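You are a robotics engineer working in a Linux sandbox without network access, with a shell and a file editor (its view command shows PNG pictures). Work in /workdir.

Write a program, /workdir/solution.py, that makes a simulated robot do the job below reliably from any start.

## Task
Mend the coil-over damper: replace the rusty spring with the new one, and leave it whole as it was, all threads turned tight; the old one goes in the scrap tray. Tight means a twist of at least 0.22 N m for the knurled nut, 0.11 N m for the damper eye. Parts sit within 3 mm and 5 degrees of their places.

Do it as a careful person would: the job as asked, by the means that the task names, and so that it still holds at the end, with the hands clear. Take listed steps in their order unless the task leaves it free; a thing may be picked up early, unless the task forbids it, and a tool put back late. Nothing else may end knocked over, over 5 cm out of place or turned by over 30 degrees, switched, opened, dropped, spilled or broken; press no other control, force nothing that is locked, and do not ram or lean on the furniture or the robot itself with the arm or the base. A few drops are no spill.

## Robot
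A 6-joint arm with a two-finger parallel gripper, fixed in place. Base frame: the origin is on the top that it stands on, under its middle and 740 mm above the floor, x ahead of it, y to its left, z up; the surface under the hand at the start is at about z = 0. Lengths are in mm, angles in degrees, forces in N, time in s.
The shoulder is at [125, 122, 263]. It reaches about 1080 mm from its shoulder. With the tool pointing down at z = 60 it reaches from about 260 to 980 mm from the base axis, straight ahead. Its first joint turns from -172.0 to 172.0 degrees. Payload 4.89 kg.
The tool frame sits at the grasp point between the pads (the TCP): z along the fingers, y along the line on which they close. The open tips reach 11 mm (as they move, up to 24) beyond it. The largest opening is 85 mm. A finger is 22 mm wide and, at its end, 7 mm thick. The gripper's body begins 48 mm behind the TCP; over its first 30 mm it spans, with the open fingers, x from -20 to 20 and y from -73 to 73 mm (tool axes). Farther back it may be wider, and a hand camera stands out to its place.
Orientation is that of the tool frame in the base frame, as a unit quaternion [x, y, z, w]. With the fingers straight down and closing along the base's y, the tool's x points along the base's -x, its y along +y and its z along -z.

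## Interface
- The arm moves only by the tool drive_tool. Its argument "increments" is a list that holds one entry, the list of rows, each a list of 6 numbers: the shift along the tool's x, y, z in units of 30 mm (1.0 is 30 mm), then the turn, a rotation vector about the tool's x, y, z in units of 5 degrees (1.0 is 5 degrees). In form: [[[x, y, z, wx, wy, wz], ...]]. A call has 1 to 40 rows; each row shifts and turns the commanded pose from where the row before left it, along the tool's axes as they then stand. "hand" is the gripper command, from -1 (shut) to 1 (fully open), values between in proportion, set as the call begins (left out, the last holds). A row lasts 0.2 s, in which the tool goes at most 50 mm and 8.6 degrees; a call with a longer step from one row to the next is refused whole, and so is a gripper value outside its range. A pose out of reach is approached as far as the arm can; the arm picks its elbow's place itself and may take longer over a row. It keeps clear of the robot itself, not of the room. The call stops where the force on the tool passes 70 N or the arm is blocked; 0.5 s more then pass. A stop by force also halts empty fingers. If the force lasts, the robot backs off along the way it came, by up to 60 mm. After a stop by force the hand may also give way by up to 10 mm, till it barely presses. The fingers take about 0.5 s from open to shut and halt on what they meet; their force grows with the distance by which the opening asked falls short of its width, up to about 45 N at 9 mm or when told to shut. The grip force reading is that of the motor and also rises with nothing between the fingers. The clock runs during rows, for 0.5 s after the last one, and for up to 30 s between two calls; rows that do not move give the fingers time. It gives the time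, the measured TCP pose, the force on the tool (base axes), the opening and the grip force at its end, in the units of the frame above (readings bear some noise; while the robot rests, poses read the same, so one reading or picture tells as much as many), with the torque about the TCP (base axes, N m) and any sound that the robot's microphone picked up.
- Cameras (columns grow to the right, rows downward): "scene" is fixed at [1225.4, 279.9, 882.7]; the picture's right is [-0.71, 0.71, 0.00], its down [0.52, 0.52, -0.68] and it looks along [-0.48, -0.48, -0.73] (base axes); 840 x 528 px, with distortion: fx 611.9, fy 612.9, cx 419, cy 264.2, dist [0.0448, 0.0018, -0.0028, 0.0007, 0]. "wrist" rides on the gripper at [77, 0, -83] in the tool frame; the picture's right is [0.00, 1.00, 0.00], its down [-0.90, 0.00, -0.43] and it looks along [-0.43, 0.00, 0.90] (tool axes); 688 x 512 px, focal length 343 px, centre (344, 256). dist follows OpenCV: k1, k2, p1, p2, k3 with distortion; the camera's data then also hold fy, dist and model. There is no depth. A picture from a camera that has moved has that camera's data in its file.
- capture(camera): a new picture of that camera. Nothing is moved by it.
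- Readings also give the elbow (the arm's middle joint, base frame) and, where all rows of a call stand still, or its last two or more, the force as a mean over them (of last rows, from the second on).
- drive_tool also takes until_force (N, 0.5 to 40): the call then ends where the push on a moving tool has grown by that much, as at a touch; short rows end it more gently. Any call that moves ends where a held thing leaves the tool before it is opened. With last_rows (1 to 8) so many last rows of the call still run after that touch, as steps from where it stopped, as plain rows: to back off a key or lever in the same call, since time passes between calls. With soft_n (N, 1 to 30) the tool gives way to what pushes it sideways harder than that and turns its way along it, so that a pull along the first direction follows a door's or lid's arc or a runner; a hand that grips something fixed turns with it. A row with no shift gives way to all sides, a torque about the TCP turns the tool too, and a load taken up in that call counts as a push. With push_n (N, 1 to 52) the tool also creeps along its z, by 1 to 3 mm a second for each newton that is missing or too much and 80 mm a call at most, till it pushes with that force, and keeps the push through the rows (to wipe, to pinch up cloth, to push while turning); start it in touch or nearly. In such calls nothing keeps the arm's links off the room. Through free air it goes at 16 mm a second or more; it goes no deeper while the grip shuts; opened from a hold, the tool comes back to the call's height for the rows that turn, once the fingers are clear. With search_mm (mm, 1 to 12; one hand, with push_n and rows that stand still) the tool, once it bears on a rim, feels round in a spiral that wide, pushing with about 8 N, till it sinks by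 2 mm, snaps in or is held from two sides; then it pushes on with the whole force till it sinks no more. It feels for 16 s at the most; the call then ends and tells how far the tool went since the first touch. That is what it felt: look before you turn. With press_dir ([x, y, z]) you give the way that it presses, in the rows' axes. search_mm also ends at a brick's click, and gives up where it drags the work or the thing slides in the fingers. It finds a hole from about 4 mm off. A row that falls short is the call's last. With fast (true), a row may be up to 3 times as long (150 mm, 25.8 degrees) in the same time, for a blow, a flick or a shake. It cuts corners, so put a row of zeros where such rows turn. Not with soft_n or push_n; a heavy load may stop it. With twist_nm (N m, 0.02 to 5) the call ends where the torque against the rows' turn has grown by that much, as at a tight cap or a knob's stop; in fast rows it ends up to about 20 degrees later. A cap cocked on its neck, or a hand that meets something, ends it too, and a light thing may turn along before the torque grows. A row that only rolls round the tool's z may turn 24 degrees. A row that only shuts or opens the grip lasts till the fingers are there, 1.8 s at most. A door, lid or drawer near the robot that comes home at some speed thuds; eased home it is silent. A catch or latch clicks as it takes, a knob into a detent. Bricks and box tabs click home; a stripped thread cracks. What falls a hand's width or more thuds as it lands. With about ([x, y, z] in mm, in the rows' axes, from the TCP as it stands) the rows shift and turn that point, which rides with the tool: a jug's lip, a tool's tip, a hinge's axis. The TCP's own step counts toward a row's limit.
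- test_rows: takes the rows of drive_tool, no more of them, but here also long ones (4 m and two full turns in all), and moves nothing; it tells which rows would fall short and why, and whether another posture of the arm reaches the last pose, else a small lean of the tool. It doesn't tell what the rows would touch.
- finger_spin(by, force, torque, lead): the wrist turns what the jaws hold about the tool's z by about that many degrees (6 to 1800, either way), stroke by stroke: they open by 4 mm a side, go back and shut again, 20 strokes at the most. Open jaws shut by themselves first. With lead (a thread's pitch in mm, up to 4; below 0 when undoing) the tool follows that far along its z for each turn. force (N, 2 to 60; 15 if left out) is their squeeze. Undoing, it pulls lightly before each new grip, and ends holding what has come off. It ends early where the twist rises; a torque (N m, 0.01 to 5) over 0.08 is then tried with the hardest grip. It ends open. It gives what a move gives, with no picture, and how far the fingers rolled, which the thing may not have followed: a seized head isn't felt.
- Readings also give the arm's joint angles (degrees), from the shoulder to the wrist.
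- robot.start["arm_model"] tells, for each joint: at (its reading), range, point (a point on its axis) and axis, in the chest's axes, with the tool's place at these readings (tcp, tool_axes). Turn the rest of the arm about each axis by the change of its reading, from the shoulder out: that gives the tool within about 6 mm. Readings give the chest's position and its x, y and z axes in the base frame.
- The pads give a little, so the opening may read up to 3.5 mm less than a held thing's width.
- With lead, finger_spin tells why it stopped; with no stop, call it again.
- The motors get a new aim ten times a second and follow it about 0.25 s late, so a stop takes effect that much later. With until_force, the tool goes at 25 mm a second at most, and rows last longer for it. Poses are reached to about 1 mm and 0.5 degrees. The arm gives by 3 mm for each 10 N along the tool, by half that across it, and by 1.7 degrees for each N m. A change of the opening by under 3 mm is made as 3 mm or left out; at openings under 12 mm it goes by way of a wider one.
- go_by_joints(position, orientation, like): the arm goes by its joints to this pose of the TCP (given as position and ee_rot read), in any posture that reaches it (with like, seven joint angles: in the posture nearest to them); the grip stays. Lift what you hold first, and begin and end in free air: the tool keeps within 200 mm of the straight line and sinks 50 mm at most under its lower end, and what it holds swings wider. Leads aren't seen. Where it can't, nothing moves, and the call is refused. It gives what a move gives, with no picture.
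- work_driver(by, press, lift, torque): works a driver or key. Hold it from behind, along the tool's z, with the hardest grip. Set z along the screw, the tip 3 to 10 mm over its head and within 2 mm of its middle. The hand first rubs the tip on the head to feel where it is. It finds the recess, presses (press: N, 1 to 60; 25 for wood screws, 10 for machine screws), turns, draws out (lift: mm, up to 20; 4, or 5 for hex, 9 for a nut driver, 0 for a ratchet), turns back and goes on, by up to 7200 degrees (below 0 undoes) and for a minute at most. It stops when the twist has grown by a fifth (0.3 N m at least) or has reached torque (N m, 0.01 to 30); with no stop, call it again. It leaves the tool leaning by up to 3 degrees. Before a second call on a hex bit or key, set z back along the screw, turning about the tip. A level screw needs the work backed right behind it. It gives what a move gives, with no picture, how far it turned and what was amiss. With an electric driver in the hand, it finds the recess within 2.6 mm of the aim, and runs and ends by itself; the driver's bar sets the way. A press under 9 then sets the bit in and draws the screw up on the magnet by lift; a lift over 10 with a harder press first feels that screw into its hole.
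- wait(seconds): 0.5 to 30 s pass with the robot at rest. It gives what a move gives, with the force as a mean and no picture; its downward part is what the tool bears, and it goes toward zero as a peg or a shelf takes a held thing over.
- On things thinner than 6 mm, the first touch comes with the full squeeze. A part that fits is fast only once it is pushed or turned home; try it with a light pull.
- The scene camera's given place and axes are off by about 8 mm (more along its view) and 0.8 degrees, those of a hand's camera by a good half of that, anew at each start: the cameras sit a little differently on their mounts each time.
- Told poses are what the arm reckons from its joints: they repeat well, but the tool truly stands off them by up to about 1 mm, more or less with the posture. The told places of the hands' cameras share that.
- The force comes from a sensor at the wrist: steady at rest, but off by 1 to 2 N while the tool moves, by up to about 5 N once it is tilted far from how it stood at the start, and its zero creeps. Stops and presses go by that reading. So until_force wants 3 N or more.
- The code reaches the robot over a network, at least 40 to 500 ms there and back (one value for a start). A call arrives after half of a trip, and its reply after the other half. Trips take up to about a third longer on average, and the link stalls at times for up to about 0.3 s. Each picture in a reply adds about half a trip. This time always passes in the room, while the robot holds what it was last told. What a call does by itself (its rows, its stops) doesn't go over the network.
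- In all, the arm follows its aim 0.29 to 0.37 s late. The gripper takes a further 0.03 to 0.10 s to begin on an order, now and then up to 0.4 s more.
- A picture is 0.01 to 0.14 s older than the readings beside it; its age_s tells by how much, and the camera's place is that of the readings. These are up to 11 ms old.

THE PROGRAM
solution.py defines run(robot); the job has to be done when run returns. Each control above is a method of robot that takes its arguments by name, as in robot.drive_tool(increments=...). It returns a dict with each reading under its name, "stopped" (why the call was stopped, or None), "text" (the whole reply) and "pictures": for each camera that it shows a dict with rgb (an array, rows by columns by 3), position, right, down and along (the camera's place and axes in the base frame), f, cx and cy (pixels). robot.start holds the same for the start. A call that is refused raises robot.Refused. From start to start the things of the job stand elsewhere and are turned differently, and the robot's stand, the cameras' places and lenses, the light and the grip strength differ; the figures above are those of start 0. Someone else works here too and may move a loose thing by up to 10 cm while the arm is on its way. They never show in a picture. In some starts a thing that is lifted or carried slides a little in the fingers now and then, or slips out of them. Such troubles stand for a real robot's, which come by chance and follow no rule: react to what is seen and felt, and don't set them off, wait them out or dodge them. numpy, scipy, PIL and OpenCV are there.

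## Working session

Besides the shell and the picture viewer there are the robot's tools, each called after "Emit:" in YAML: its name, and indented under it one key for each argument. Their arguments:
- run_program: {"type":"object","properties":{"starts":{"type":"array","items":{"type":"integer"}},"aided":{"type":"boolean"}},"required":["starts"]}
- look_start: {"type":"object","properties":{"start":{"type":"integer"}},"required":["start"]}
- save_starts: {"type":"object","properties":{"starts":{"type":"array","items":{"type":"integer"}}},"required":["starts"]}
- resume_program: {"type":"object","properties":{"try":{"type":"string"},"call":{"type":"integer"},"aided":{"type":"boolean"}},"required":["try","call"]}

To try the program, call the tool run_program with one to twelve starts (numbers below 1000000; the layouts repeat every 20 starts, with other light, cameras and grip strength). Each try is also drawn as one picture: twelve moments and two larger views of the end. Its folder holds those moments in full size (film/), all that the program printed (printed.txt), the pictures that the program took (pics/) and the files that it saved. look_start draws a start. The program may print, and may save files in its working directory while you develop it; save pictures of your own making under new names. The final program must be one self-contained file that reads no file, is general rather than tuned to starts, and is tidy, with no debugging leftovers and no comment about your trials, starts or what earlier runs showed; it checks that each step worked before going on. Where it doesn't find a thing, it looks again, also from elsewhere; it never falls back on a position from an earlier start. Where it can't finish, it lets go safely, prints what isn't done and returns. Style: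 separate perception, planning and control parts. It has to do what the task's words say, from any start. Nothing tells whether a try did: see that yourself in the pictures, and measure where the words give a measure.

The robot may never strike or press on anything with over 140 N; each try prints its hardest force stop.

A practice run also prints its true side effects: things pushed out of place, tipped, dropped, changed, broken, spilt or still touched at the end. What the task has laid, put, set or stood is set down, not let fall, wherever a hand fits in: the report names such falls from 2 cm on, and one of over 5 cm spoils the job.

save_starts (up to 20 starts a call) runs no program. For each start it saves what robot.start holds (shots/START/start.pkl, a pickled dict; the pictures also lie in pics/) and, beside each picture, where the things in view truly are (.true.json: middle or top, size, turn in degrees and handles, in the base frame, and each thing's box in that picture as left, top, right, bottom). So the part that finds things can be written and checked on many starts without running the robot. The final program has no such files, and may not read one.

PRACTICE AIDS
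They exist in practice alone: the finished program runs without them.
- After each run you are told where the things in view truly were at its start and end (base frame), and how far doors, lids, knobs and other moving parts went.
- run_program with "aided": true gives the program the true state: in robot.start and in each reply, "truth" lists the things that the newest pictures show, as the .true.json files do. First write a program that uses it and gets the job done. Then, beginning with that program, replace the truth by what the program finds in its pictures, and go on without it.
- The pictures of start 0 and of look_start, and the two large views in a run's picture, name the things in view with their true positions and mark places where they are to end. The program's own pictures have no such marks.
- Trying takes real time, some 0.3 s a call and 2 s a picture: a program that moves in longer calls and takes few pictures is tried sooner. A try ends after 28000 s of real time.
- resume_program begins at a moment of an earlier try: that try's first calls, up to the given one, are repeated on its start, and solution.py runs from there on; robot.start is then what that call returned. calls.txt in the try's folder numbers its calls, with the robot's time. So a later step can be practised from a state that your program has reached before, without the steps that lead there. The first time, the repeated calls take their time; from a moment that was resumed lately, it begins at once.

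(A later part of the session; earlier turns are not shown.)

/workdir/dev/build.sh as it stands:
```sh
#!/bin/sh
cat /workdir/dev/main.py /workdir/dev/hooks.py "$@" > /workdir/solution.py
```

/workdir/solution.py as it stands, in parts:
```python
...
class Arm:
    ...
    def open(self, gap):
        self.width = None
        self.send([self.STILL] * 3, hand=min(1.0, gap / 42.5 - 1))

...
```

```bash
cd /workdir && sh dev/build.sh && python -c "import ast;ast.parse(open('solution.py').read())" && cat dev/tq.py
```

```text
import sys,re
for r in sys.argv[1:]:
    L=open(f'runs/{r}/log.txt').read().split('\n')
    for i,l in enumerate(L):
        if 'screw_home(' in l:
            j=i-1
            while 'hand' not in L[j]: j-=1
            seq=[(float(re.search(r'yaw=(\S+)',x)[1]),float(re.search(r' T=(\S+)',x)[1])) for x in L[j:i] if ' T=' in x]
            print(r,l.split('[')[0].strip(),' '.join(f'{y:.0f}:{t:.2f}' for y,t in seq))
```

Emit:
run_program:
  starts: [30,31,32,33,34,35,37,39,47,48,49,56]

```text
start 30: the program ran to its end; ended at 665 s after 389 calls; force stops 0; side effects: none; picture: runs/015_start30/film.png
truly, at the start (base frame, mm): new spring middle [602.0, -58.0, 45.0], turned 106.0 degrees; spring retainer middle [810.0, -155.0, 154.0], turned 180.0 degrees; knurled nut middle [810.0, -155.0, 167.0], turned -180.0 degrees; damper eye middle [810.0, -155.0, 194.0], turned 180.0 degrees; rusty spring middle [810.0, -155.0, 107.0], turned 180.0 degrees; scrap tray top [1030.0, -155.0, 4.0], turned 180.0 degrees
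truly, at the end (base frame, mm): new spring middle [810.0, -155.0, 107.0], turned 92.0 degrees; spring retainer middle [810.0, -155.0, 154.0], turned 166.0 degrees; knurled nut middle [810.0, -155.0, 167.0], turned -104.0 degrees; damper eye middle [810.0, -155.0, 194.0], turned -179.0 degrees; rusty spring middle [1007.0, -154.0, 49.0], turned 179.0 degrees
The damper is mended and the rusty spring is in the scrap tray.

start 31: the program ran to its end; ended at 723 s after 385 calls; force stops 0; side effects: none; picture: runs/015_start31/film.png
truly, at the start (base frame, mm): new spring middle [747.0, -263.0, 45.0], turned 128.0 degrees; spring retainer middle [810.0, -155.0, 154.0], turned 180.0 degrees; knurled nut middle [810.0, -155.0, 167.0], turned -180.0 degrees; damper eye middle [810.0, -155.0, 194.0], turned 180.0 degrees; rusty spring middle [810.0, -155.0, 107.0], turned 180.0 degrees; scrap tray top [1030.0, -155.0, 4.0], turned 180.0 degrees
truly, at the end (base frame, mm): new spring middle [811.0, -156.0, 107.0], turned 127.0 degrees; spring retainer middle [810.0, -155.0, 154.0], turned 164.0 degrees; knurled nut middle [810.0, -155.0, 167.0], turned -97.0 degrees; damper eye middle [810.0, -155.0, 194.0], turned -178.0 degrees; rusty spring middle [1007.0, -157.0, 49.0], turned -179.0 degrees
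The damper is mended and the rusty spring is in the scrap tray.

start 32: the program ran to its end; ended at 726 s after 388 calls; force stops 0; side effects: none; picture: runs/015_start32/film.png
truly, at the start (base frame, mm): new spring middle [790.0, -37.0, 45.0], turned 141.0 degrees; spring retainer middle [760.0, -155.0, 154.0], turned 180.0 degrees; knurled nut middle [760.0, -155.0, 167.0], turned 180.0 degrees; damper eye middle [760.0, -155.0, 194.0], turned 180.0 degrees; rusty spring middle [760.0, -155.0, 107.0], turned 180.0 degrees; scrap tray top [980.0, -155.0, 4.0], turned 180.0 degrees; leaflet middle [638.0, -373.0, 133.0], turned 171.0 degrees
truly, at the end (base frame, mm): new spring middle [760.0, -156.0, 107.0], turned 124.0 degrees; spring retainer middle [760.0, -155.0, 154.0], turned 165.0 degrees; knurled nut middle [760.0, -155.0, 167.0], turned -72.0 degrees; damper eye middle [760.0, -155.0, 194.0], turned -179.0 degrees; rusty spring middle [982.0, -157.0, 49.0], turned 180.0 degrees; leaflet middle [638.0, -373.0, 133.0], turned 171.0 degrees
The damper is mended and the rusty spring is in the scrap tray.

start 33: the program ran to its end; ended at 830 s after 386 calls; force stops 0; side effects: none; picture: runs/015_start33/film.png
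truly, at the start (base frame, mm): new spring middle [660.0, -103.0, 45.0], turned -126.0 degrees; spring retainer middle [810.0, -155.0, 154.0], turned 180.0 degrees; knurled nut middle [810.0, -155.0, 167.0], turned 180.0 degrees; damper eye middle [810.0, -155.0, 194.0], turned 180.0 degrees; rusty spring middle [810.0, -155.0, 107.0], turned 180.0 degrees; scrap tray top [1030.0, -155.0, 4.0], turned 180.0 degrees
truly, at the end (base frame, mm): new spring middle [809.0, -155.0, 107.0], turned -141.0 degrees; spring retainer middle [810.0, -155.0, 154.0], turned 165.0 degrees; knurled nut middle [810.0, -155.0, 167.0], turned -58.0 degrees; damper eye middle [810.0, -155.0, 194.0], turned -176.0 degrees; rusty spring middle [1008.0, -156.0, 49.0], turned 180.0 degrees
The damper is mended and the rusty spring is in the scrap tray.

start 34: the program ran to its end; ended at 1114 s after 662 calls; force stops 0; side effects: none; picture: runs/015_start34/film.png
truly, at the start (base frame, mm): new spring middle [667.0, -92.0, 45.0], turned 84.0 degrees; spring retainer middle [760.0, -155.0, 154.0], turned 180.0 degrees; knurled nut middle [760.0, -155.0, 167.0], turned -180.0 degrees; damper eye middle [760.0, -155.0, 194.0], turned 180.0 degrees; rusty spring middle [760.0, -155.0, 107.0], turned 180.0 degrees; scrap tray top [980.0, -155.0, 4.0], turned 180.0 degrees
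truly, at the end (base frame, mm): new spring middle [761.0, -155.0, 107.0], turned 67.0 degrees; spring retainer middle [760.0, -155.0, 154.0], turned 164.0 degrees; knurled nut middle [760.0, -155.0, 167.0], turned -60.0 degrees; damper eye middle [760.0, -155.0, 194.0], turned -175.0 degrees; rusty spring middle [983.0, -158.0, 49.0], turned -180.0 degrees
The damper eye is tight, but points 6 degrees off its former direction.
The damper is mended and the rusty spring is in the scrap tray.

start 35: the program ran to its end; ended at 990 s after 548 calls; force stops 0; side effects: none; picture: runs/015_start35/film.png
truly, at the start (base frame, mm): new spring middle [890.0, -174.0, 45.0], turned 108.0 degrees; spring retainer middle [810.0, -155.0, 154.0], turned 180.0 degrees; knurled nut middle [810.0, -155.0, 167.0], turned -180.0 degrees; damper eye middle [810.0, -155.0, 194.0], turned 180.0 degrees; rusty spring middle [810.0, -155.0, 107.0], turned 180.0 degrees; scrap tray top [1030.0, -155.0, 4.0], turned 180.0 degrees
truly, at the end (base frame, mm): new spring middle [810.0, -154.0, 107.0], turned 138.0 degrees; spring retainer middle [810.0, -155.0, 154.0], turned 165.0 degrees; knurled nut middle [810.0, -155.0, 167.0], turned -77.0 degrees; damper eye middle [810.0, -155.0, 194.0], turned -175.0 degrees; rusty spring middle [1008.0, -153.0, 49.0], turned -180.0 degrees; leaflet middle [734.0, -404.0, 133.0], turned -161.0 degrees
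Setback: the thread of the damper eye did not take.
The damper is mended and the rusty spring is in the scrap tray.

start 37: the program ran to its end; ended at 705 s after 392 calls; force stops 0; side effects: none; picture: runs/015_start37/film.png
truly, at the start (base frame, mm): new spring middle [317.0, -496.0, 45.0], turned -144.0 degrees; spring retainer middle [463.0, -682.0, 154.0], turned 135.0 degrees; knurled nut middle [463.0, -682.0, 167.0], turned 135.0 degrees; damper eye middle [463.0, -682.0, 194.0], turned 135.0 degrees; rusty spring middle [463.0, -682.0, 107.0], turned 135.0 degrees; scrap tray top [619.0, -838.0, 4.0], turned 135.0 degrees
truly, at the end (base frame, mm): new spring middle [463.0, -683.0, 107.0], turned -154.0 degrees; spring retainer middle [463.0, -682.0, 154.0], turned 146.0 degrees; knurled nut middle [463.0, -682.0, 167.0], turned -121.0 degrees; damper eye middle [463.0, -682.0, 194.0], turned 139.0 degrees; rusty spring middle [618.0, -842.0, 49.0], turned 165.0 degrees; scrap tray top [619.0, -838.0, 4.0], turned 135.0 degrees
Setback: the part slipped out of the fingers.
Setback: the part slipped out of the fingers.
The damper is mended and the rusty spring is in the scrap tray.

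start 39: the program ran to its end; ended at 767 s after 389 calls; force stops 0; side effects: none; picture: runs/015_start39/film.png
truly, at the start (base frame, mm): new spring middle [814.0, -69.0, 45.0], turned -93.0 degrees; spring retainer middle [760.0, -255.0, 154.0], turned 180.0 degrees; knurled nut middle [760.0, -255.0, 167.0], turned -180.0 degrees; damper eye middle [760.0, -255.0, 194.0], turned 180.0 degrees; rusty spring middle [760.0, -255.0, 107.0], turned 180.0 degrees; scrap tray top [980.0, -255.0, 4.0], turned 180.0 degrees
truly, at the end (base frame, mm): new spring middle [761.0, -255.0, 107.0], turned -109.0 degrees; spring retainer middle [760.0, -255.0, 154.0], turned -175.0 degrees; knurled nut middle [760.0, -255.0, 167.0], turned -43.0 degrees; damper eye middle [760.0, -255.0, 194.0], turned 179.0 degrees; rusty spring middle [983.0, -253.0, 49.0], turned 173.0 degrees
The damper is mended and the rusty spring is in the scrap tray.

start 47: the program ran to its end; ended at 740 s after 390 calls; force stops 0; side effects: none; picture: runs/015_start47/film.png
truly, at the start (base frame, mm): new spring middle [631.0, -202.0, 45.0], turned 86.0 degrees; spring retainer middle [760.0, -155.0, 154.0], turned 180.0 degrees; knurled nut middle [760.0, -155.0, 167.0], turned -180.0 degrees; damper eye middle [760.0, -155.0, 194.0], turned 180.0 degrees; rusty spring middle [760.0, -155.0, 107.0], turned 180.0 degrees; scrap tray top [980.0, -155.0, 4.0], turned 180.0 degrees
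truly, at the end (base frame, mm): new spring middle [760.0, -155.0, 107.0], turned 88.0 degrees; spring retainer middle [760.0, -155.0, 154.0], turned 165.0 degrees; knurled nut middle [760.0, -155.0, 167.0], turned -78.0 degrees; damper eye middle [760.0, -155.0, 194.0], turned -180.0 degrees; rusty spring middle [981.0, -154.0, 49.0], turned -180.0 degrees
The damper is mended and the rusty spring is in the scrap tray.

start 48: the program ran to its end; ended at 722 s after 398 calls; force stops 0; side effects: none; picture: runs/015_start48/film.png
truly, at the start (base frame, mm): new spring middle [265.0, -485.0, 45.0], turned -49.0 degrees; spring retainer middle [463.0, -682.0, 154.0], turned 135.0 degrees; knurled nut middle [463.0, -682.0, 167.0], turned 135.0 degrees; damper eye middle [463.0, -682.0, 194.0], turned 135.0 degrees; rusty spring middle [463.0, -682.0, 107.0], turned 135.0 degrees; scrap tray top [619.0, -838.0, 4.0], turned 135.0 degrees
truly, at the end (base frame, mm): new spring middle [463.0, -682.0, 107.0], turned -49.0 degrees; spring retainer middle [463.0, -682.0, 154.0], turned 136.0 degrees; knurled nut middle [463.0, -682.0, 167.0], turned -168.0 degrees; damper eye middle [463.0, -682.0, 194.0], turned 136.0 degrees; rusty spring middle [619.0, -840.0, 49.0], turned 166.0 degrees
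The damper is mended and the rusty spring is in the scrap tray.

start 49: the program ran to its end; ended at 826 s after 405 calls; force stops 0; side effects: none; picture: runs/015_start49/film.png
truly, at the start (base frame, mm): new spring middle [856.0, -249.0, 45.0], turned -123.0 degrees; spring retainer middle [810.0, -155.0, 154.0], turned 180.0 degrees; knurled nut middle [810.0, -155.0, 167.0], turned -180.0 degrees; damper eye middle [810.0, -155.0, 194.0], turned 180.0 degrees; rusty spring middle [810.0, -155.0, 107.0], turned 180.0 degrees; scrap tray top [1030.0, -155.0, 4.0], turned 180.0 degrees
truly, at the end (base frame, mm): new spring middle [810.0, -155.0, 107.0], turned -139.0 degrees; spring retainer middle [811.0, -155.0, 154.0], turned 165.0 degrees; knurled nut middle [810.0, -155.0, 167.0], turned -77.0 degrees; damper eye middle [810.0, -155.0, 194.0], turned -179.0 degrees; rusty spring middle [1008.0, -156.0, 49.0], turned -179.0 degrees; scrap tray top [1030.0, -155.0, 4.0], turned -180.0 degrees
The damper is mended and the rusty spring is in the scrap tray.

start 56: the program ran to its end; ended at 745 s after 409 calls; force stops 0; side effects: none; picture: runs/015_start56/film.png
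truly, at the start (base frame, mm): new spring middle [722.0, -128.0, 45.0], turned -168.0 degrees; spring retainer middle [810.0, -155.0, 154.0], turned 180.0 degrees; knurled nut middle [810.0, -155.0, 167.0], turned -180.0 degrees; damper eye middle [810.0, -155.0, 194.0], turned 180.0 degrees; rusty spring middle [810.0, -155.0, 107.0], turned 180.0 degrees
truly, at the end (base frame, mm): new spring middle [809.0, -154.0, 107.0], turned 176.0 degrees; spring retainer middle [810.0, -155.0, 154.0], turned 164.0 degrees; knurled nut middle [810.0, -155.0, 167.0], turned -64.0 degrees; damper eye middle [810.0, -155.0, 194.0], turned -179.0 degrees; rusty spring middle [1008.0, -153.0, 49.0], turned 180.0 degrees; leaflet middle [720.0, -403.0, 133.0], turned -179.0 degrees
Setback: the part slipped out of the fingers.
Setback: the part slipped out of the fingers.
The damper is mended and the rusty spring is in the scrap tray.
```

```bash
cd /workdir && python dev/tq.py $(ls runs | grep '^015_') | cut -c1-220; echo; grep -n "start_thread\|screw_home\|settle(\|== fit\|!!" runs/015_start34/log.txt | tail -30 | cut -c1-200
```

```text
015_start30 screw_home(knurled nut) -> -17.14 140:0.02 140:0.02 -20:0.00 -90:-0.25 -90:0.20 -92:0.39
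015_start30 screw_home(damper eye) -> 2.02 -4:0.03 -4:0.03 -127:0.01 -170:-0.17 -170:0.12 -172:0.11 -173:0.13 -174:0.13 -176:0.13 -177:0.15 -178:0.15 -179:0.19
015_start31 screw_home(knurled nut) -> -14.66 140:0.05 140:0.05 -21:0.05 -90:-0.18 -90:0.43
015_start31 screw_home(damper eye) -> 5.62 -4:0.00 -4:0.00 -130:0.04 -175:-0.13 -176:0.16 -176:0.18 -178:0.17 -179:0.19
015_start32 screw_home(knurled nut) -> -13.28 139:0.03 139:0.02 -22:0.06 -84:-0.25 -84:0.22 -86:0.30 -87:0.30 -88:0.36 -89:0.38
015_start32 screw_home(damper eye) -> 4.75 -5:0.01 -5:0.01 -130:0.04 -172:-0.12 -173:0.10 -174:0.11 -175:0.14 -176:0.14 -178:0.15 -179:0.15 -180:0.19
015_start33 screw_home(knurled nut) -> -0.25 140:0.06 140:0.06 -21:0.06 -74:-0.38 -74:0.29 -74:0.50
015_start33 screw_home(damper eye) -> 7.39 -4:0.03 -4:0.03 -129:0.05 -168:-0.08 -169:0.13 -170:0.14 -172:0.16 -173:0.17 -174:0.17 -175:0.17 -176:0.21
015_start34 screw_home(knurled nut) -> -0.04 139:0.03 139:0.01 -22:0.05 -75:-0.35 -75:0.21 -76:0.42
015_start34 screw_home(damper eye) -> -11.78 -5:0.07 -5:0.10 -5:0.11 -16:-0.18 -16:0.21
015_start34 screw_home(damper eye) -> 10.21 -5:0.06 -5:0.07 -130:0.07 -174:-0.10 -175:0.19
015_start34 screw_home(damper eye) -> 9.12 -5:0.06 -5:0.07 -131:0.07 -172:-0.09 -172:0.16 -173:0.16 -175:0.17 -176:0.21
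015_start35 screw_home(knurled nut) -> 3.00 140:0.02 140:0.03 -21:0.05 -72:-0.20 -72:0.41
015_start35 screw_home(damper eye) -> 7.58 -4:-0.01 -4:-0.01 -128:0.03 -170:-0.12 -170:0.13 -172:0.14 -172:0.15 -174:0.18 -175:0.19
015_start35 screw_home(damper eye) -> 7.52 -4:0.01 -4:0.01 -128:0.04 -173:-0.13 -174:0.17 -175:0.19
015_start37 screw_home(knurled nut) -> -16.44 93:0.01 93:0.01 -68:0.03 -136:-0.42 -135:0.23 -136:0.26 -137:0.38
015_start37 screw_home(damper eye) -> 7.72 -51:0.02 -51:0.01 -174:0.03 -217:-0.14 -217:0.14 -219:0.13 -220:0.16 -221:0.19
015_start39 screw_home(knurled nut) -> -7.53 132:-0.01 132:-0.02 -29:0.03 -87:-0.41 -87:0.13 -88:0.32 -89:0.36 -90:0.46
015_start39 screw_home(damper eye) -> 1.20 -12:-0.02 -12:-0.01 -129:0.00 -173:-0.17 -173:0.13 -174:0.13 -176:0.13 -177:0.14 -178:0.16 -179:0.17 -180:0.17 -182:0.19
015_start47 screw_home(knurled nut) -> 2.50 139:-0.02 139:-0.02 -22:0.01 -72:-0.22 -72:0.36 -73:0.38
015_start47 screw_home(damper eye) -> 2.97 -5:-0.03 -5:-0.03 -129:0.00 -172:-0.14 -172:0.12 -173:0.12 -174:0.14 -176:0.15 -177:0.15 -178:0.16 -179:0.18 -181:0.19
015_start48 screw_home(knurled nut) -> -4.44 93:0.04 93:0.03 -68:0.05 -123:-0.38 -123:0.23 -124:0.27 -125:0.31 -126:0.51
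015_start48 screw_home(damper eye) -> 4.05 -51:0.02 -51:0.04 -174:0.02 -217:-0.13 -218:0.13 -219:0.15 -220:0.16 -222:0.18 -222:0.17 -224:0.17 -225:0.19
015_start49 screw_home(knurled nut) -> -19.18 140:-0.01 140:-0.01 -21:0.02 -76:-0.14 -76:0.16 -77:0.20 -78:0.21 -80:0.19 -81:0.14 -82:0.11 -83:0.08 -85:0.06 -86:0.04 -87:0.11 -88:0.21 -89:0.25 -90:0.30 -92:0.29 -92:0.30 
015_start49 screw_home(damper eye) -> 3.89 -4:-0.01 -4:-0.03 -130:0.02 -171:-0.12 -171:0.13 -173:0.12 -174:0.13 -175:0.13 -176:0.16 -177:0.18 -179:0.18 -180:0.19
015_start56 screw_home(knurled nut) -> -5.93 140:0.02 140:0.03 -21:0.04 -79:-0.27 -79:0.24 -80:0.38
015_start56 screw_home(damper eye) -> 2.99 -4:0.02 -4:0.03 -129:0.02 -170:-0.13 -170:0.14 -172:0.13 -173:0.15 -174:0.15 -175:0.17 -177:0.17 -178:0.18 -179:0.18 -180:0.20

288:  settle() -> (<[983.0, -157.5, 4.0] head -106.8 tilt 0.0>, 0.96) [0.0s]
291:  settle() -> (<[981.4, -154.0, 0.0] head -0.5 tilt 0.0>, 0.93) [0.0s]
295:== fit (new spring) at call 192
301:  settle() -> (<[667.9, -91.9, 0.0] head -1.0 tilt 0.0>, 0.99) [0.0s]
307:  settle() -> (<[668.1, -92.0, 0.0] head -3.2 tilt 0.0>, 0.82) [0.0s]
333:  settle() -> (<[760.8, -154.3, 63.1] head -120.6 tilt 0.1>, 1.00) [0.0s]
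335:== fit (spring retainer) at call 212
341:  settle() -> (<[649.7, 46.1, 0.0] head -106.8 tilt 0.0>, 0.99) [0.0s]
347:  settle() -> (<[649.8, 45.9, 0.0] head -107.3 tilt 0.0>, 0.99) [0.0s]
372:  settle() -> (<[760.3, -154.3, 145.9] head -121.5 tilt 0.1>, 1.00) [0.0s]
374:== fit (knurled nut) at call 231
380:  settle() -> (<[770.5, -4.4, 0.0] head -0.9 tilt 0.0>, 1.00) [0.0s]
386:  settle() -> (<[770.6, -4.3, 0.0] head 0.3 tilt 0.0>, 1.00) [0.0s]
417:  start_thread(knurled nut) -> 323.70 [0.0s]
462:  screw_home(knurled nut) -> -0.04 [0.1s]
466:  settle() -> (<[760.5, -154.7, 162.0] head -76.1 tilt 0.0>, 0.69) [0.0s]
468:== fit (damper eye) at call 303
474:  settle() -> (<[580.7, -194.4, -0.0] head -31.2 tilt 0.0>, 0.88) [0.0s]
480:  settle() -> (<[581.0, -194.5, 0.0] head -31.3 tilt 0.0>, 0.77) [0.0s]
515:  start_thread(damper eye) -> 180.20 [0.0s]
573:  screw_home(damper eye) -> -11.78 [0.2s]
577:  settle() -> (<[760.1, -154.8, 173.7] head -14.0 tilt 0.2>, 0.60) [0.0s]
579:== fit (damper eye) at call 392
678:  start_thread(damper eye) -> 180.00 [0.0s]
729:  screw_home(damper eye) -> 10.21 [0.1s]
733:  settle() -> (<[760.3, -154.4, 173.3] head -175.4 tilt 0.2>, 0.73) [0.0s]
735:== fit (damper eye) at call 528
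828:  start_thread(damper eye) -> 180.00 [0.0s]
882:  screw_home(damper eye) -> 9.12 [0.1s]
886:  settle() -> (<[760.3, -154.6, 172.9] head -175.7 tilt 0.1>, 0.71) [0.0s]
```

```bash
cd /workdir && awk '/== fit \(damper eye/{f=1} f' runs/015_start35/log.txt | cut -c1-190 | head -90
```

```text
== fit (damper eye) at call 302
  transfer(damper eye) -> Plan(tool=<[651.2, -142.5, 42.0] yaw 0 lean [0.0, 0.0]> gap=42) [0.0s]
  transfer(damper eye) -> Plan(tool=<[651.2, -142.5, 42.0] yaw 0 lean [0.0, 0.0]> gap=42) [0.0s]
      #303 t=566.8 rows=3 {'hand': -0.0117647058823529} p=[810.0, -153.6, 218.9] yaw=-72.4 lean=[-0.1, 0.1] F=[0.26, -0.17, -1.12] T=0.01 gap=41.5 
      #304 t=570.2 rows=13 {} p=[651.8, -143.4, 81.0] yaw=1.3 lean=[0.1, 0.2] F=[0.2, -0.4, -0.2] T=0.02 gap=41.5 
      #305 picture v050
  settle() -> (<[651.5, -142.7, 0.0] head 0.1 tilt 0.0>, 0.72) [0.0s]
  recheck(damper eye) -> 0.44 [0.1s]
  transfer(damper eye) -> Plan(tool=<[651.5, -142.7, 42.0] yaw 0 lean [-0.0, 0.0]> gap=42) [0.0s]
      #306 t=571.7 rows=2 {} p=[651.8, -143.4, 81.0] yaw=0.3 lean=[0.2, -0.3] F=[-0.4, 0.1, -0.2] T=0.01 gap=41.5 
      #307 t=575.3 rows=14 {'until_force': 4} p=[651.4, -143.9, 42.1] yaw=0.3 lean=[-0.0, 0.2] F=[0.4, 0.5, -0.6] T=0.01 gap=41.5 
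      #308 picture v051
  settle() -> (<[651.6, -143.0, 0.0] head 0.2 tilt 0.0>, 0.81) [0.0s]
  recheck(damper eye) -> 0.31 [0.1s]
      #309 t=577.3 rows=4 {'hand': -1.0} p=[651.4, -144.0, 42.1] yaw=0.3 lean=[0.1, 0.2] F=[0.27, 0.16, -0.54] T=0.01 gap=15.9 
      #310 t=578.9 rows=4 {} p=[651.3, -144.4, 66.8] yaw=0.3 lean=[-0.0, 0.2] F=[-0.1, -0.1, -1.3] T=0.01 gap=15.9 
      #311 picture v052
  measure_hold(damper eye) -> <[0.2, -0.0, 41.7] yaw 0 lean [-0.0, -0.0]> [0.0s]
  check_hold(damper eye) -> None [0.0s]
  take(damper eye) -> None [0.3s]
  choose(damper eye) -> <[810.4, -153.3, 178.0] head 0.7 tilt 0.0> [0.0s]
      #312 t=582.5 rows=13 {} p=[811.3, -154.7, 258.4] yaw=0.7 lean=[-0.1, 0.1] F=[0.0, -0.2, -1.1] T=0.05 gap=15.9 
      #313 t=584.1 rows=4 {} p=[811.3, -154.2, 258.5] yaw=-3.2 lean=[0.0, -0.0] F=[0.5, 0.5, -1.3] T=0.02 gap=15.9 
      #314 picture v053
  measure_hold(damper eye) -> <[0.5, -0.1, 41.4] yaw 0 lean [-0.0, 0.0]> [0.0s]
  check_hold(damper eye) -> None [0.0s]
      #315 t=586.1 rows=5 {} p=[811.2, -153.4, 233.1] yaw=-3.2 lean=[-0.1, 0.0] F=[-0.4, -0.1, -1.5] T=0.03 gap=15.9 
      #316 picture v054
  measure_hold(damper eye) -> <[1.0, -0.2, 40.9] yaw 0 lean [-0.0, 0.0]> [0.0s]
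  check_hold(damper eye) -> None [0.0s]
      #317 t=587.5 rows=2 {} p=[811.1, -153.5, 232.9] yaw=-3.2 lean=[0.5, 0.2] F=[-0.1, -0.6, -1.6] T=0.02 gap=15.9 
  carry(damper eye) -> None [0.1s]
      #318 t=589.1 rows=4 {'until_force': 4} p=[810.9, -153.5, 225.1] yaw=-3.2 lean=[0.5, 0.2] F=[0.2, -0.2, -1.6] T=0.02 gap=15.9 
      #319 t=591.0 rows=11 {'until_force': 3} p=[810.6, -153.7, 220.2] yaw=-3.2 lean=[0.5, 0.2] F=[-0.4, -0.2, -0.1] T=0.01 gap=15.9 ["stopped in row 6: the force on the tool changed by as m
  lower(damper eye) -> True [0.0s] foot 179.2
      #320 t=592.5 rows=4 {} p=[810.6, -153.6, 220.2] yaw=-3.2 lean=[0.3, 0.2] F=[-3.67, -0.8, 0.33] T=0.0 gap=15.9 
      #321 t=594.1 rows=4 {} p=[810.6, -153.6, 220.2] yaw=-3.2 lean=[0.3, 0.1] F=[-3.99, -0.71, 1.97] T=-0.02 gap=15.9 
      #322 t=595.7 rows=4 {} p=[810.7, -153.6, 220.2] yaw=-3.2 lean=[0.3, 0.1] F=[-3.86, -0.69, 2.31] T=0.0 gap=15.9 
      #323 t=597.3 rows=4 {} p=[810.7, -153.6, 220.2] yaw=-3.2 lean=[0.2, 0.1] F=[-4.3, -0.57, 4.11] T=0.01 gap=15.9 
      #324 t=602.7 rows=23 {'twist_nm': 0.19} p=[809.8, -153.7, 219.3] yaw=-183.7 lean=[-0.9, -0.2] F=[-5.7, -3.6, 1.3] T=0.02 gap=15.9 
      #325 t=603.7 rows=1 {} p=[809.8, -153.7, 219.3] yaw=-183.8 lean=[-0.9, -0.2] F=[-5.7, -4.0, -0.3] T=0.01 gap=15.9 
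      #326 t=605.3 rows=4 {} p=[809.8, -153.7, 219.4] yaw=-183.8 lean=[-1.0, -0.2] F=[-4.51, -4.18, -3.97] T=0.01 gap=15.9 
      #327 t=606.3 rows=1 {} p=[809.8, -153.7, 219.3] yaw=-183.8 lean=[-1.0, -0.2] F=[-5.3, -4.0, -0.5] T=0.02 gap=15.9 
  start_thread(damper eye) -> 180.60 [0.0s]
      #328 t=608.3 rows=3 {'hand': 0.0117647058823529} p=[809.8, -153.8, 219.3] yaw=-183.8 lean=[-0.9, -0.2] F=[0.39, -0.3, -0.67] T=0.0 gap=42.9 
      #329 t=610.8 rows=8 {} p=[811.2, -152.0, 218.7] yaw=-3.9 lean=[-0.6, -0.4] F=[0.1, -0.2, -1.0] T=0.03 gap=42.9 
      #330 t=612.0 rows=2 {} p=[811.0, -152.0, 219.9] yaw=-3.9 lean=[-0.0, -0.3] F=[0.0, 0.2, -0.9] T=0.02 gap=42.9 
      #331 t=613.8 rows=4 {'hand': -1.0} p=[810.9, -153.6, 220.2] yaw=-3.9 lean=[-0.0, -0.5] F=[-1.56, -2.6, -0.37] T=0.02 gap=15.9 
      #332 t=614.8 rows=1 {} p=[810.9, -153.7, 220.2] yaw=-3.9 lean=[-0.0, -0.5] F=[-3.0, -2.7, 1.7] T=0.02 gap=15.9 
      #333 t=617.2 rows=8 {'twist_nm': 0.095} p=[809.3, -153.5, 219.7] yaw=-183.1 lean=[-0.6, -0.1] F=[-8.5, -2.9, 0.1] T=0.04 gap=15.9 
      #334 t=618.2 rows=1 {'twist_nm': 0.095} p=[809.3, -153.4, 219.6] yaw=-183.3 lean=[-0.6, -0.1] F=[-8.46, -2.95, -0.04] T=0.03 gap=15.9 
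      #335 t=620.2 rows=3 {'hand': 0.0117647058823529} p=[809.3, -153.5, 219.6] yaw=-183.3 lean=[-0.5, -0.1] F=[0.63, 0.04, -1.3] T=0.02 gap=42.9 
      #336 t=622.6 rows=8 {} p=[811.7, -151.9, 219.2] yaw=-3.4 lean=[-0.0, -0.1] F=[0.6, 0.2, -0.7] T=0.03 gap=42.9 
      #337 t=623.8 rows=2 {} p=[810.8, -153.1, 219.2] yaw=-3.4 lean=[0.1, -0.1] F=[1.1, 0.1, 0.1] T=0.03 gap=42.9 
      #338 t=625.6 rows=4 {'hand': -1.0} p=[810.8, -153.5, 219.4] yaw=-3.4 lean=[-0.0, -0.2] F=[0.83, -1.32, 0.18] T=0.04 gap=15.9 
      #339 t=626.6 rows=1 {} p=[810.8, -153.5, 219.4] yaw=-3.4 lean=[-0.0, -0.2] F=[0.7, -2.2, 0.1] T=0.04 gap=15.9 
      #340 t=629.0 rows=8 {'twist_nm': 0.095} p=[809.5, -153.7, 218.8] yaw=-183.0 lean=[-0.5, 0.1] F=[-6.9, -1.7, 1.2] T=0.04 gap=15.9 
      #341 t=630.0 rows=1 {'twist_nm': 0.095} p=[809.5, -153.7, 218.8] yaw=-183.2 lean=[-0.5, 0.1] F=[-6.99, -1.84, 1.25] T=0.03 gap=15.9 
      #342 t=632.0 rows=3 {'hand': 0.0117647058823529} p=[809.4, -153.7, 218.8] yaw=-183.2 lean=[-0.3, 0.1] F=[0.12, -0.35, -0.18] T=0.01 gap=42.9 
      #343 t=634.5 rows=8 {} p=[811.0, -152.8, 218.3] yaw=-3.6 lean=[-0.2, -0.2] F=[0.4, 0.3, -0.2] T=0.02 gap=42.9 
      #344 t=635.7 rows=2 {} p=[811.0, -152.9, 218.5] yaw=-3.6 lean=[-0.1, -0.1] F=[0.3, 0.3, -0.3] T=0.02 gap=42.9 
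      #345 t=637.7 rows=4 {'hand': -1.0} p=[810.9, -153.6, 218.7] yaw=-3.4 lean=[-0.1, -0.2] F=[0.37, -1.74, 0.11] T=0.01 gap=15.9 
      #346 t=638.9 rows=1 {} p=[810.9, -153.7, 218.7] yaw=-3.4 lean=[-0.1, -0.2] F=[0.2, -0.6, 2.1] T=0.01 gap=15.9 
      #347 t=642.1 rows=8 {'twist_nm': 0.095} p=[809.4, -153.5, 218.1] yaw=-183.2 lean=[-0.6, 0.1] F=[-7.4, -1.4, 0.9] T=0.04 gap=15.9 
      #348 t=643.1 rows=1 {'twist_nm': 0.095} p=[809.4, -153.5, 218.1] yaw=-183.3 lean=[-0.6, 0.0] F=[-7.36, -1.31, 1.0] T=0.04 gap=15.9 
      #349 t=645.1 rows=3 {'hand': 0.0117647058823529} p=[809.4, -153.6, 218.0] yaw=-183.4 lean=[-0.6, 0.1] F=[-0.17, -0.2, -0.63] T=0.02 gap=43.5 
      #350 t=647.5 rows=8 {} p=[811.0, -152.8, 217.7] yaw=-3.4 lean=[-0.4, -0.2] F=[0.1, -0.4, -0.3] T=0.02 gap=43.5 
      #351 t=648.7 rows=2 {} p=[811.0, -152.7, 217.6] yaw=-3.4 lean=[-0.4, -0.2] F=[0.3, -0.1, -0.4] T=0.01 gap=43.5 
      #352 t=650.7 rows=4 {'hand': -1.0} p=[811.0, -153.5, 218.1] yaw=-3.4 lean=[-0.4, -0.3] F=[0.04, -2.12, 0.24] T=0.03 gap=15.9 
      #353 t=651.7 rows=1 {} p=[811.0, -153.5, 218.1] yaw=-3.4 lean=[-0.4, -0.3] F=[-0.3, -0.5, 2.0] T=0.03 gap=15.9 
      #354 t=654.1 rows=8 {'twist_nm': 0.095} p=[809.5, -153.7, 217.1] yaw=-183.1 lean=[-0.5, 0.1] F=[-6.5, -0.8, 0.5] T=0.04 gap=15.9 
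      #355 t=655.1 rows=1 {'twist_nm': 0.095} p=[809.5, -153.7, 217.1] yaw=-183.3 lean=[-0.5, 0.1] F=[-6.41, -0.92, 0.81] T=0.04 gap=15.9 
      #356 t=657.1 rows=3 {'hand': 0.0117647058823529} p=[809.4, -153.8, 217.0] yaw=-183.4 lean=[-0.5, 0.1] F=[0.86, 0.06, -0.92] T=0.02 gap=43.5 
      #357 t=659.6 rows=8 {} p=[811.1, -152.8, 217.0] yaw=-3.6 lean=[0.1, -0.0] F=[0.1, -0.1, -0.4] T=0.03 gap=43.5 
      #358 t=660.8 rows=2 {} p=[811.1, -152.8, 217.0] yaw=-3.6 lean=[0.1, -0.0] F=[0.1, 0.0, -0.5] T=0.03 gap=43.5 
      #359 t=662.5 rows=4 {'hand': -1.0} p=[810.8, -153.7, 217.3] yaw=-3.6 lean=[0.1, -0.1] F=[0.06, -2.48, -0.51] T=0.02 gap=15.9 
      #360 t=663.6 rows=1 {} p=[810.8, -153.7, 217.3] yaw=-3.6 lean=[0.1, -0.1] F=[-0.1, -1.9, 1.5] T=0.03 gap=15.9 
      #361 t=666.0 rows=8 {'twist_nm': 0.095} p=[809.3, -153.7, 216.6] yaw=-183.4 lean=[-0.3, 0.2] F=[-7.2, -1.4, 1.4] T=0.04 gap=15.9 
      #362 t=667.0 rows=1 {'twist_nm': 0.095} p=[809.3, -153.7, 216.6] yaw=-183.7 lean=[-0.3, 0.2] F=[-7.11, -1.51, 1.57] T=0.02 gap=15.9 
      #363 t=669.1 rows=3 {'hand': 0.0117647058823529} p=[809.3, -153.7, 216.6] yaw=-183.9 lean=[-0.3, 0.2] F=[0.12, -0.33, -0.19] T=0.02 gap=42.9 
      #364 t=671.5 rows=8 {} p=[810.6, -153.1, 216.4] yaw=-3.7 lean=[0.0, -0.0] F=[0.0, 0.4, -0.5] T=0.01 gap=42.9 
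      #365 t=672.7 rows=2 {} p=[810.6, -153.1, 216.4] yaw=-3.7 lean=[-0.0, -0.1] F=[-0.1, 0.7, -0.5] T=0.01 gap=42.9 
      #366 t=674.5 rows=4 {'hand': -1.0} p=[810.6, -153.6, 216.6] yaw=-3.7 lean=[-0.0, -0.1] F=[-0.29, -1.15, -0.33] T=0.02 gap=15.9 
      #367 t=675.4 rows=1 {} p=[810.6, -153.7, 216.3] yaw=-3.7 lean=[-0.0, -0.1] F=[-0.7, 0.0, 1.7] T=0.0 gap=15.9 
      #368 t=678.7 rows=8 {'twist_nm': 0.095} p=[809.6, -153.7, 216.0] yaw=-183.6 lean=[-0.2, 0.1] F=[-3.4, -0.8, 0.8] T=0.04 gap=15.9 
      #369 t=679.7 rows=1 {'twist_nm': 0.095} p=[809.6, -153.7, 216.0] yaw=-183.6 lean=[-0.2, 0.1] F=[-3.41, -0.67, 0.61] T=0.04 gap=15.9 
      #370 t=681.7 rows=3 {'hand': 0.0117647058823529} p=[809.6, -153.7, 216.0] yaw=-183.8 lean=[-0.2, 0.1] F=[0.16, 0.25, -0.61] T=0.02 gap=43.5 
      #371 t=684.1 rows=8 {} p=[810.7, -153.4, 215.7] yaw=-3.6 lean=[0.2, 0.1] F=[0.5, 0.2, -0.9] T=0.01 gap=43.5 
      #372 t=685.3 rows=2 {} p=[810.7, -153.4, 215.6] yaw=-3.6 lean=[0.2, 0.1] F=[0.3, 0.2, -0.8] T=0.01 gap=43.5 
      #373 t=687.3 rows=4 {'hand': -1.0} p=[810.5, -153.7, 215.8] yaw=-3.6 lean=[-0.1, -0.1] F=[-0.01, -1.52, -0.21] T=-0.01 gap=15.9 
```

```bash
cd /workdir && sed -n '500,578p' runs/015_start34/log.txt | cut -c1-185
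```

```text
      #319 t=559.7 rows=4 {'until_force': 4} p=[762.0, -154.7, 225.6] yaw=-5.0 lean=[0.4, -0.2] F=[-0.2, -0.2, -1.1] T=0.04 gap=16.0 
      #320 t=561.3 rows=11 {'until_force': 3} p=[761.2, -154.4, 220.6] yaw=-5.2 lean=[0.3, -0.0] F=[-0.7, 1.1, -3.9] T=0.03 gap=16.0 ["stopped in row 5: the force on the tool changed by
  lower(damper eye) -> True [0.0s] foot 178.9
      #321 t=562.8 rows=4 {} p=[761.1, -154.7, 221.8] yaw=-5.0 lean=[0.4, -0.2] F=[-0.16, 0.29, -1.11] T=0.02 gap=16.0 
      #322 t=564.3 rows=4 {} p=[761.1, -154.7, 221.5] yaw=-5.0 lean=[0.4, -0.2] F=[0.31, -0.36, -1.23] T=0.02 gap=16.0 
      #323 t=565.8 rows=4 {} p=[761.2, -154.8, 220.8] yaw=-5.0 lean=[0.4, -0.2] F=[0.37, -0.46, -1.21] T=0.03 gap=16.0 
      #324 t=567.3 rows=4 {} p=[761.2, -154.8, 220.5] yaw=-5.0 lean=[0.4, -0.2] F=[0.38, -0.46, -1.24] T=0.02 gap=16.0 
      #325 t=568.8 rows=4 {} p=[761.2, -154.8, 220.5] yaw=-5.0 lean=[0.4, -0.2] F=[0.35, -0.53, -0.47] T=0.02 gap=16.0 
      #326 t=570.2 rows=4 {} p=[761.3, -154.8, 220.5] yaw=-5.0 lean=[0.4, -0.2] F=[0.11, -0.55, 2.15] T=0.02 gap=16.0 
      #327 t=571.7 rows=4 {} p=[761.3, -154.8, 220.5] yaw=-5.0 lean=[0.4, -0.2] F=[0.23, -0.5, 2.18] T=0.02 gap=16.0 
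      #328 t=573.2 rows=4 {} p=[761.3, -154.8, 220.4] yaw=-5.0 lean=[0.5, -0.1] F=[-0.41, -0.35, 4.16] T=0.03 gap=16.0 
      #329 t=578.5 rows=23 {'twist_nm': 0.19} p=[759.9, -154.7, 220.0] yaw=-185.6 lean=[-0.2, -0.2] F=[0.4, -0.1, 2.1] T=0.05 gap=16.0 
      #330 t=579.4 rows=1 {} p=[759.9, -154.7, 220.0] yaw=-185.6 lean=[-0.2, -0.2] F=[0.1, 0.3, 2.7] T=0.03 gap=16.0 
      #331 t=580.9 rows=4 {} p=[759.9, -154.7, 220.0] yaw=-185.5 lean=[-0.2, -0.2] F=[1.29, -0.66, -4.71] T=0.05 gap=16.0 
      #332 t=581.8 rows=1 {} p=[759.9, -154.7, 220.0] yaw=-185.5 lean=[-0.2, -0.1] F=[-0.4, -0.1, -1.0] T=0.06 gap=16.0 
  start_thread(damper eye) -> 180.20 [0.0s]
      #333 t=583.3 rows=3 {'hand': 0.0117647058823529} p=[759.8, -154.6, 218.8] yaw=-185.5 lean=[-0.2, -0.1] F=[0.24, -0.5, -0.26] T=0.02 gap=43.7 
      #334 t=585.6 rows=8 {} p=[759.9, -154.6, 218.9] yaw=-5.3 lean=[0.2, 0.1] F=[0.3, 0.0, 0.0] T=0.01 gap=43.7 
      #335 t=586.6 rows=2 {} p=[761.0, -155.0, 222.0] yaw=-5.5 lean=[0.2, -0.0] F=[0.3, 0.2, 0.1] T=0.01 gap=43.7 
      #336 t=588.3 rows=4 {'hand': -1.0} p=[760.4, -154.5, 222.1] yaw=-5.5 lean=[0.2, 0.1] F=[0.24, 0.97, 0.24] T=0.03 gap=16.0 
      #337 t=589.2 rows=1 {} p=[760.4, -154.5, 222.0] yaw=-5.5 lean=[0.2, 0.1] F=[-0.2, 0.8, 2.2] T=0.03 gap=16.0 
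      #338 t=591.6 rows=8 {'twist_nm': 0.095} p=[760.3, -154.7, 221.5] yaw=-185.2 lean=[0.1, -0.0] F=[0.1, -0.2, 0.2] T=0.04 gap=16.0 
      #339 t=592.5 rows=1 {'twist_nm': 0.095} p=[760.3, -154.7, 221.5] yaw=-185.2 lean=[0.1, -0.0] F=[0.31, -0.28, 0.17] T=0.01 gap=16.0 
      #340 t=594.0 rows=3 {'hand': 0.0117647058823529} p=[760.3, -154.6, 221.5] yaw=-185.2 lean=[0.1, -0.0] F=[0.26, -0.39, 0.01] T=0.01 gap=42.8 
      #341 t=596.2 rows=8 {} p=[760.8, -154.8, 221.3] yaw=-5.0 lean=[0.3, -0.0] F=[0.5, -0.7, -0.5] T=0.02 gap=42.8 
      #342 t=597.3 rows=2 {} p=[760.8, -154.8, 220.0] yaw=-5.3 lean=[0.3, -0.0] F=[0.4, -0.2, -0.2] T=0.03 gap=42.8 
      #343 t=599.0 rows=4 {'hand': -1.0} p=[760.9, -154.6, 220.2] yaw=-5.3 lean=[0.3, -0.0] F=[0.35, 0.38, 0.32] T=0.03 gap=16.0 
      #344 t=599.9 rows=1 {} p=[760.9, -154.6, 220.2] yaw=-5.3 lean=[0.3, -0.0] F=[0.1, 0.3, 2.2] T=0.04 gap=16.0 
      #345 t=602.6 rows=8 {'twist_nm': 0.095} p=[759.9, -154.5, 219.8] yaw=-185.2 lean=[-0.0, -0.0] F=[0.2, -0.7, 0.5] T=0.06 gap=16.0 
      #346 t=603.5 rows=1 {'twist_nm': 0.095} p=[759.9, -154.5, 219.8] yaw=-185.2 lean=[-0.1, 0.0] F=[0.33, -0.48, 0.3] T=0.02 gap=16.0 
      #347 t=604.9 rows=3 {'hand': 0.0117647058823529} p=[760.4, -155.0, 219.4] yaw=-185.2 lean=[0.2, -0.2] F=[0.21, -0.43, 0.1] T=0.03 gap=43.7 
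      #348 t=607.2 rows=8 {} p=[760.4, -154.9, 219.3] yaw=-5.2 lean=[0.1, -0.2] F=[0.2, 0.1, 0.0] T=0.02 gap=43.7 
      #349 t=608.3 rows=2 {} p=[760.6, -154.6, 219.1] yaw=-5.3 lean=[0.1, -0.2] F=[0.0, -0.2, 0.2] T=0.02 gap=43.7 
      #350 t=610.2 rows=4 {'hand': -1.0} p=[760.6, -154.4, 219.3] yaw=-5.3 lean=[0.1, -0.1] F=[0.11, 0.55, 0.24] T=0.04 gap=16.0 
      #351 t=611.0 rows=1 {} p=[760.6, -154.4, 219.3] yaw=-5.3 lean=[0.1, -0.2] F=[0.0, 0.4, 2.5] T=0.03 gap=16.0 
      #352 t=613.7 rows=8 {'twist_nm': 0.095} p=[760.4, -154.5, 218.7] yaw=-185.2 lean=[-0.1, 0.1] F=[0.6, -0.1, 0.6] T=0.06 gap=16.0 
      #353 t=614.6 rows=1 {'twist_nm': 0.095} p=[760.4, -154.5, 218.7] yaw=-185.2 lean=[-0.1, 0.1] F=[0.55, -0.34, 0.53] T=0.04 gap=16.0 
      #354 t=616.1 rows=3 {'hand': 0.0117647058823529} p=[760.4, -154.5, 218.7] yaw=-185.2 lean=[-0.1, 0.1] F=[0.42, -0.19, 0.46] T=0.04 gap=43.7 
      #355 t=618.4 rows=8 {} p=[760.2, -154.2, 218.4] yaw=-5.2 lean=[0.2, 0.2] F=[0.2, -0.1, 0.0] T=0.04 gap=43.7 
      #356 t=619.5 rows=2 {} p=[760.2, -154.2, 218.4] yaw=-5.3 lean=[0.2, 0.1] F=[0.0, -0.2, -0.2] T=0.04 gap=43.7 
      #357 t=621.2 rows=4 {'hand': -1.0} p=[760.2, -154.5, 218.6] yaw=-5.3 lean=[0.2, 0.1] F=[-0.1, -1.15, 0.36] T=0.06 gap=16.0 
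      #358 t=622.1 rows=1 {} p=[760.2, -154.5, 218.6] yaw=-5.3 lean=[0.2, 0.1] F=[-0.6, -0.7, 2.5] T=0.07 gap=16.0 
      #359 t=624.3 rows=8 {'twist_nm': 0.095} p=[760.6, -154.5, 217.9] yaw=-185.4 lean=[-0.1, 0.0] F=[0.1, -0.8, 0.5] T=0.05 gap=16.0 
      #360 t=625.3 rows=1 {'twist_nm': 0.095} p=[760.6, -154.5, 217.9] yaw=-185.3 lean=[-0.1, 0.0] F=[0.0, -1.04, 0.03] T=0.03 gap=16.0 
      #361 t=626.8 rows=3 {'hand': 0.0117647058823529} p=[760.6, -154.5, 217.9] yaw=-185.3 lean=[-0.1, 0.0] F=[-0.05, -0.71, 0.01] T=0.04 gap=43.7 
      #362 t=629.1 rows=8 {} p=[760.4, -154.4, 217.7] yaw=-5.0 lean=[0.2, 0.2] F=[-0.2, -0.4, 0.3] T=0.02 gap=43.7 
      #363 t=630.2 rows=2 {} p=[760.3, -154.3, 217.7] yaw=-5.3 lean=[0.2, 0.2] F=[-0.2, -0.8, 0.3] T=0.02 gap=43.7 
      #364 t=632.1 rows=4 {'hand': -1.0} p=[760.5, -154.6, 218.1] yaw=-5.3 lean=[-0.0, -0.2] F=[-0.51, -1.59, 0.28] T=0.02 gap=16.0 
      #365 t=633.0 rows=1 {} p=[760.5, -154.6, 218.1] yaw=-5.3 lean=[-0.0, -0.1] F=[-1.0, -1.2, 2.4] T=0.01 gap=16.0 
      #366 t=636.0 rows=8 {'twist_nm': 0.095} p=[760.4, -154.7, 217.4] yaw=-185.3 lean=[0.0, 0.2] F=[-0.5, -0.8, 3.3] T=0.04 gap=16.0 
      #367 t=636.9 rows=1 {'twist_nm': 0.095} p=[760.4, -154.7, 217.4] yaw=-185.4 lean=[0.0, 0.2] F=[-0.34, -0.77, 3.38] T=0.04 gap=16.0 
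      #368 t=638.4 rows=3 {'hand': 0.0117647058823529} p=[760.2, -154.3, 216.9] yaw=-184.9 lean=[0.0, 0.2] F=[0.12, -0.54, 0.77] T=0.03 gap=43.7 
      #369 t=640.7 rows=8 {} p=[760.1, -154.2, 216.7] yaw=-5.0 lean=[0.1, 0.1] F=[0.4, -0.2, -0.1] T=0.02 gap=43.7 
      #370 t=641.8 rows=2 {} p=[760.1, -154.2, 216.7] yaw=-5.2 lean=[0.1, 0.1] F=[0.5, -0.3, -0.4] T=0.02 gap=43.7 
      #371 t=643.6 rows=4 {'hand': -1.0} p=[760.1, -154.4, 216.9] yaw=-5.2 lean=[0.1, -0.0] F=[0.36, -1.38, 0.52] T=0.02 gap=16.0 
      #372 t=644.5 rows=1 {} p=[760.1, -154.5, 216.9] yaw=-5.2 lean=[0.1, -0.0] F=[0.2, -0.7, 2.8] T=0.01 gap=16.0 
      #373 t=647.1 rows=8 {'twist_nm': 0.095} p=[760.5, -154.6, 216.0] yaw=-185.3 lean=[0.0, 0.0] F=[0.1, -1.6, 0.2] T=0.06 gap=16.0 
      #374 t=648.0 rows=1 {'twist_nm': 0.095} p=[760.5, -154.6, 216.0] yaw=-185.2 lean=[-0.0, -0.0] F=[-0.01, -1.22, 0.26] T=0.03 gap=16.0 
      #375 t=649.5 rows=3 {'hand': 0.0117647058823529} p=[760.6, -154.6, 216.0] yaw=-185.2 lean=[-0.0, -0.0] F=[-0.05, -0.81, 0.22] T=0.03 gap=43.7 
      #376 t=651.8 rows=8 {} p=[760.4, -154.5, 215.7] yaw=-5.0 lean=[0.0, -0.0] F=[0.1, -0.5, 0.2] T=0.02 gap=43.7 
      #377 t=652.9 rows=2 {} p=[760.4, -154.5, 215.9] yaw=-5.2 lean=[0.1, 0.1] F=[0.4, -0.2, -0.3] T=0.02 gap=43.7 
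      #378 t=654.6 rows=4 {'hand': -1.0} p=[760.4, -154.6, 216.1] yaw=-5.2 lean=[0.1, -0.0] F=[0.06, -0.62, 0.34] T=0.02 gap=16.0 
      #379 t=655.5 rows=1 {} p=[760.4, -154.6, 216.0] yaw=-5.2 lean=[0.1, 0.1] F=[-0.5, -0.2, 2.0] T=0.02 gap=16.0 
      #380 t=658.1 rows=6 {'twist_nm': 0.095} p=[760.3, -154.6, 215.6] yaw=-130.4 lean=[-0.0, 0.1] F=[0.6, -0.5, 0.3] T=0.07 gap=16.0 
      #381 t=661.0 rows=11 {'twist_nm': 0.095} p=[760.5, -154.6, 215.6] yaw=-185.2 lean=[-0.1, 0.1] F=[0.0, -0.7, 0.5] T=0.12 gap=16.0 
      #382 t=662.5 rows=3 {'hand': 0.0117647058823529} p=[760.5, -154.6, 215.6] yaw=-185.2 lean=[-0.1, 0.1] F=[0.17, -0.38, 0.53] T=0.03 gap=43.7 
      #383 t=664.8 rows=8 {} p=[760.3, -154.3, 215.4] yaw=-5.0 lean=[-0.0, -0.2] F=[0.4, -0.6, 0.2] T=0.03 gap=43.7 
      #384 t=665.9 rows=2 {} p=[760.3, -154.4, 215.3] yaw=-5.3 lean=[-0.1, -0.3] F=[0.5, -0.9, 0.3] T=0.03 gap=43.7 
      #385 t=667.6 rows=4 {'hand': -1.0} p=[760.3, -154.5, 215.5] yaw=-5.3 lean=[-0.1, -0.3] F=[0.28, -0.96, 0.61] T=0.07 gap=16.0 
      #386 t=668.5 rows=1 {} p=[760.3, -154.5, 215.5] yaw=-5.0 lean=[-0.1, -0.2] F=[0.34, -1.25, 0.75] T=0.1 gap=16.0 
      #387 t=669.4 rows=1 {'twist_nm': 0.095} p=[760.3, -154.5, 215.5] yaw=-5.0 lean=[-0.1, -0.2] F=[0.34, -1.33, 0.81] T=0.11 gap=16.0 
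      #388 t=670.8 rows=36 {'twist_nm': 0.095} p=[760.3, -154.5, 215.5] yaw=-15.9 lean=[-0.1, -0.1] F=[0.3, -0.7, 0.4] T=-0.18 gap=16.0 ['stopped in row 3: the torque grew by the amount
      #389 t=671.8 rows=2 {} p=[760.3, -154.5, 215.5] yaw=-16.1 lean=[-0.1, -0.1] F=[0.4, -0.3, 0.1] T=0.21 gap=16.0 
  screw_home(damper eye) -> -11.78 [0.2s]
      #390 t=673.3 rows=3 {'hand': -0.24705882352941178} p=[760.3, -154.5, 215.5] yaw=-16.7 lean=[-0.1, -0.1] F=[0.31, -0.58, 0.16] T=0.02 gap=31.6 
      #391 t=674.8 rows=4 {} p=[760.0, -154.2, 254.8] yaw=-16.7 lean=[-0.1, -0.1] F=[-0.1, -0.4, -0.4] T=0.04 gap=31.6 
      #392 picture v055
  settle() -> (<[760.1, -154.8, 173.7] head -14.0 tilt 0.2>, 0.60) [0.0s]
  fit(damper eye) -> None [0.7s]
```

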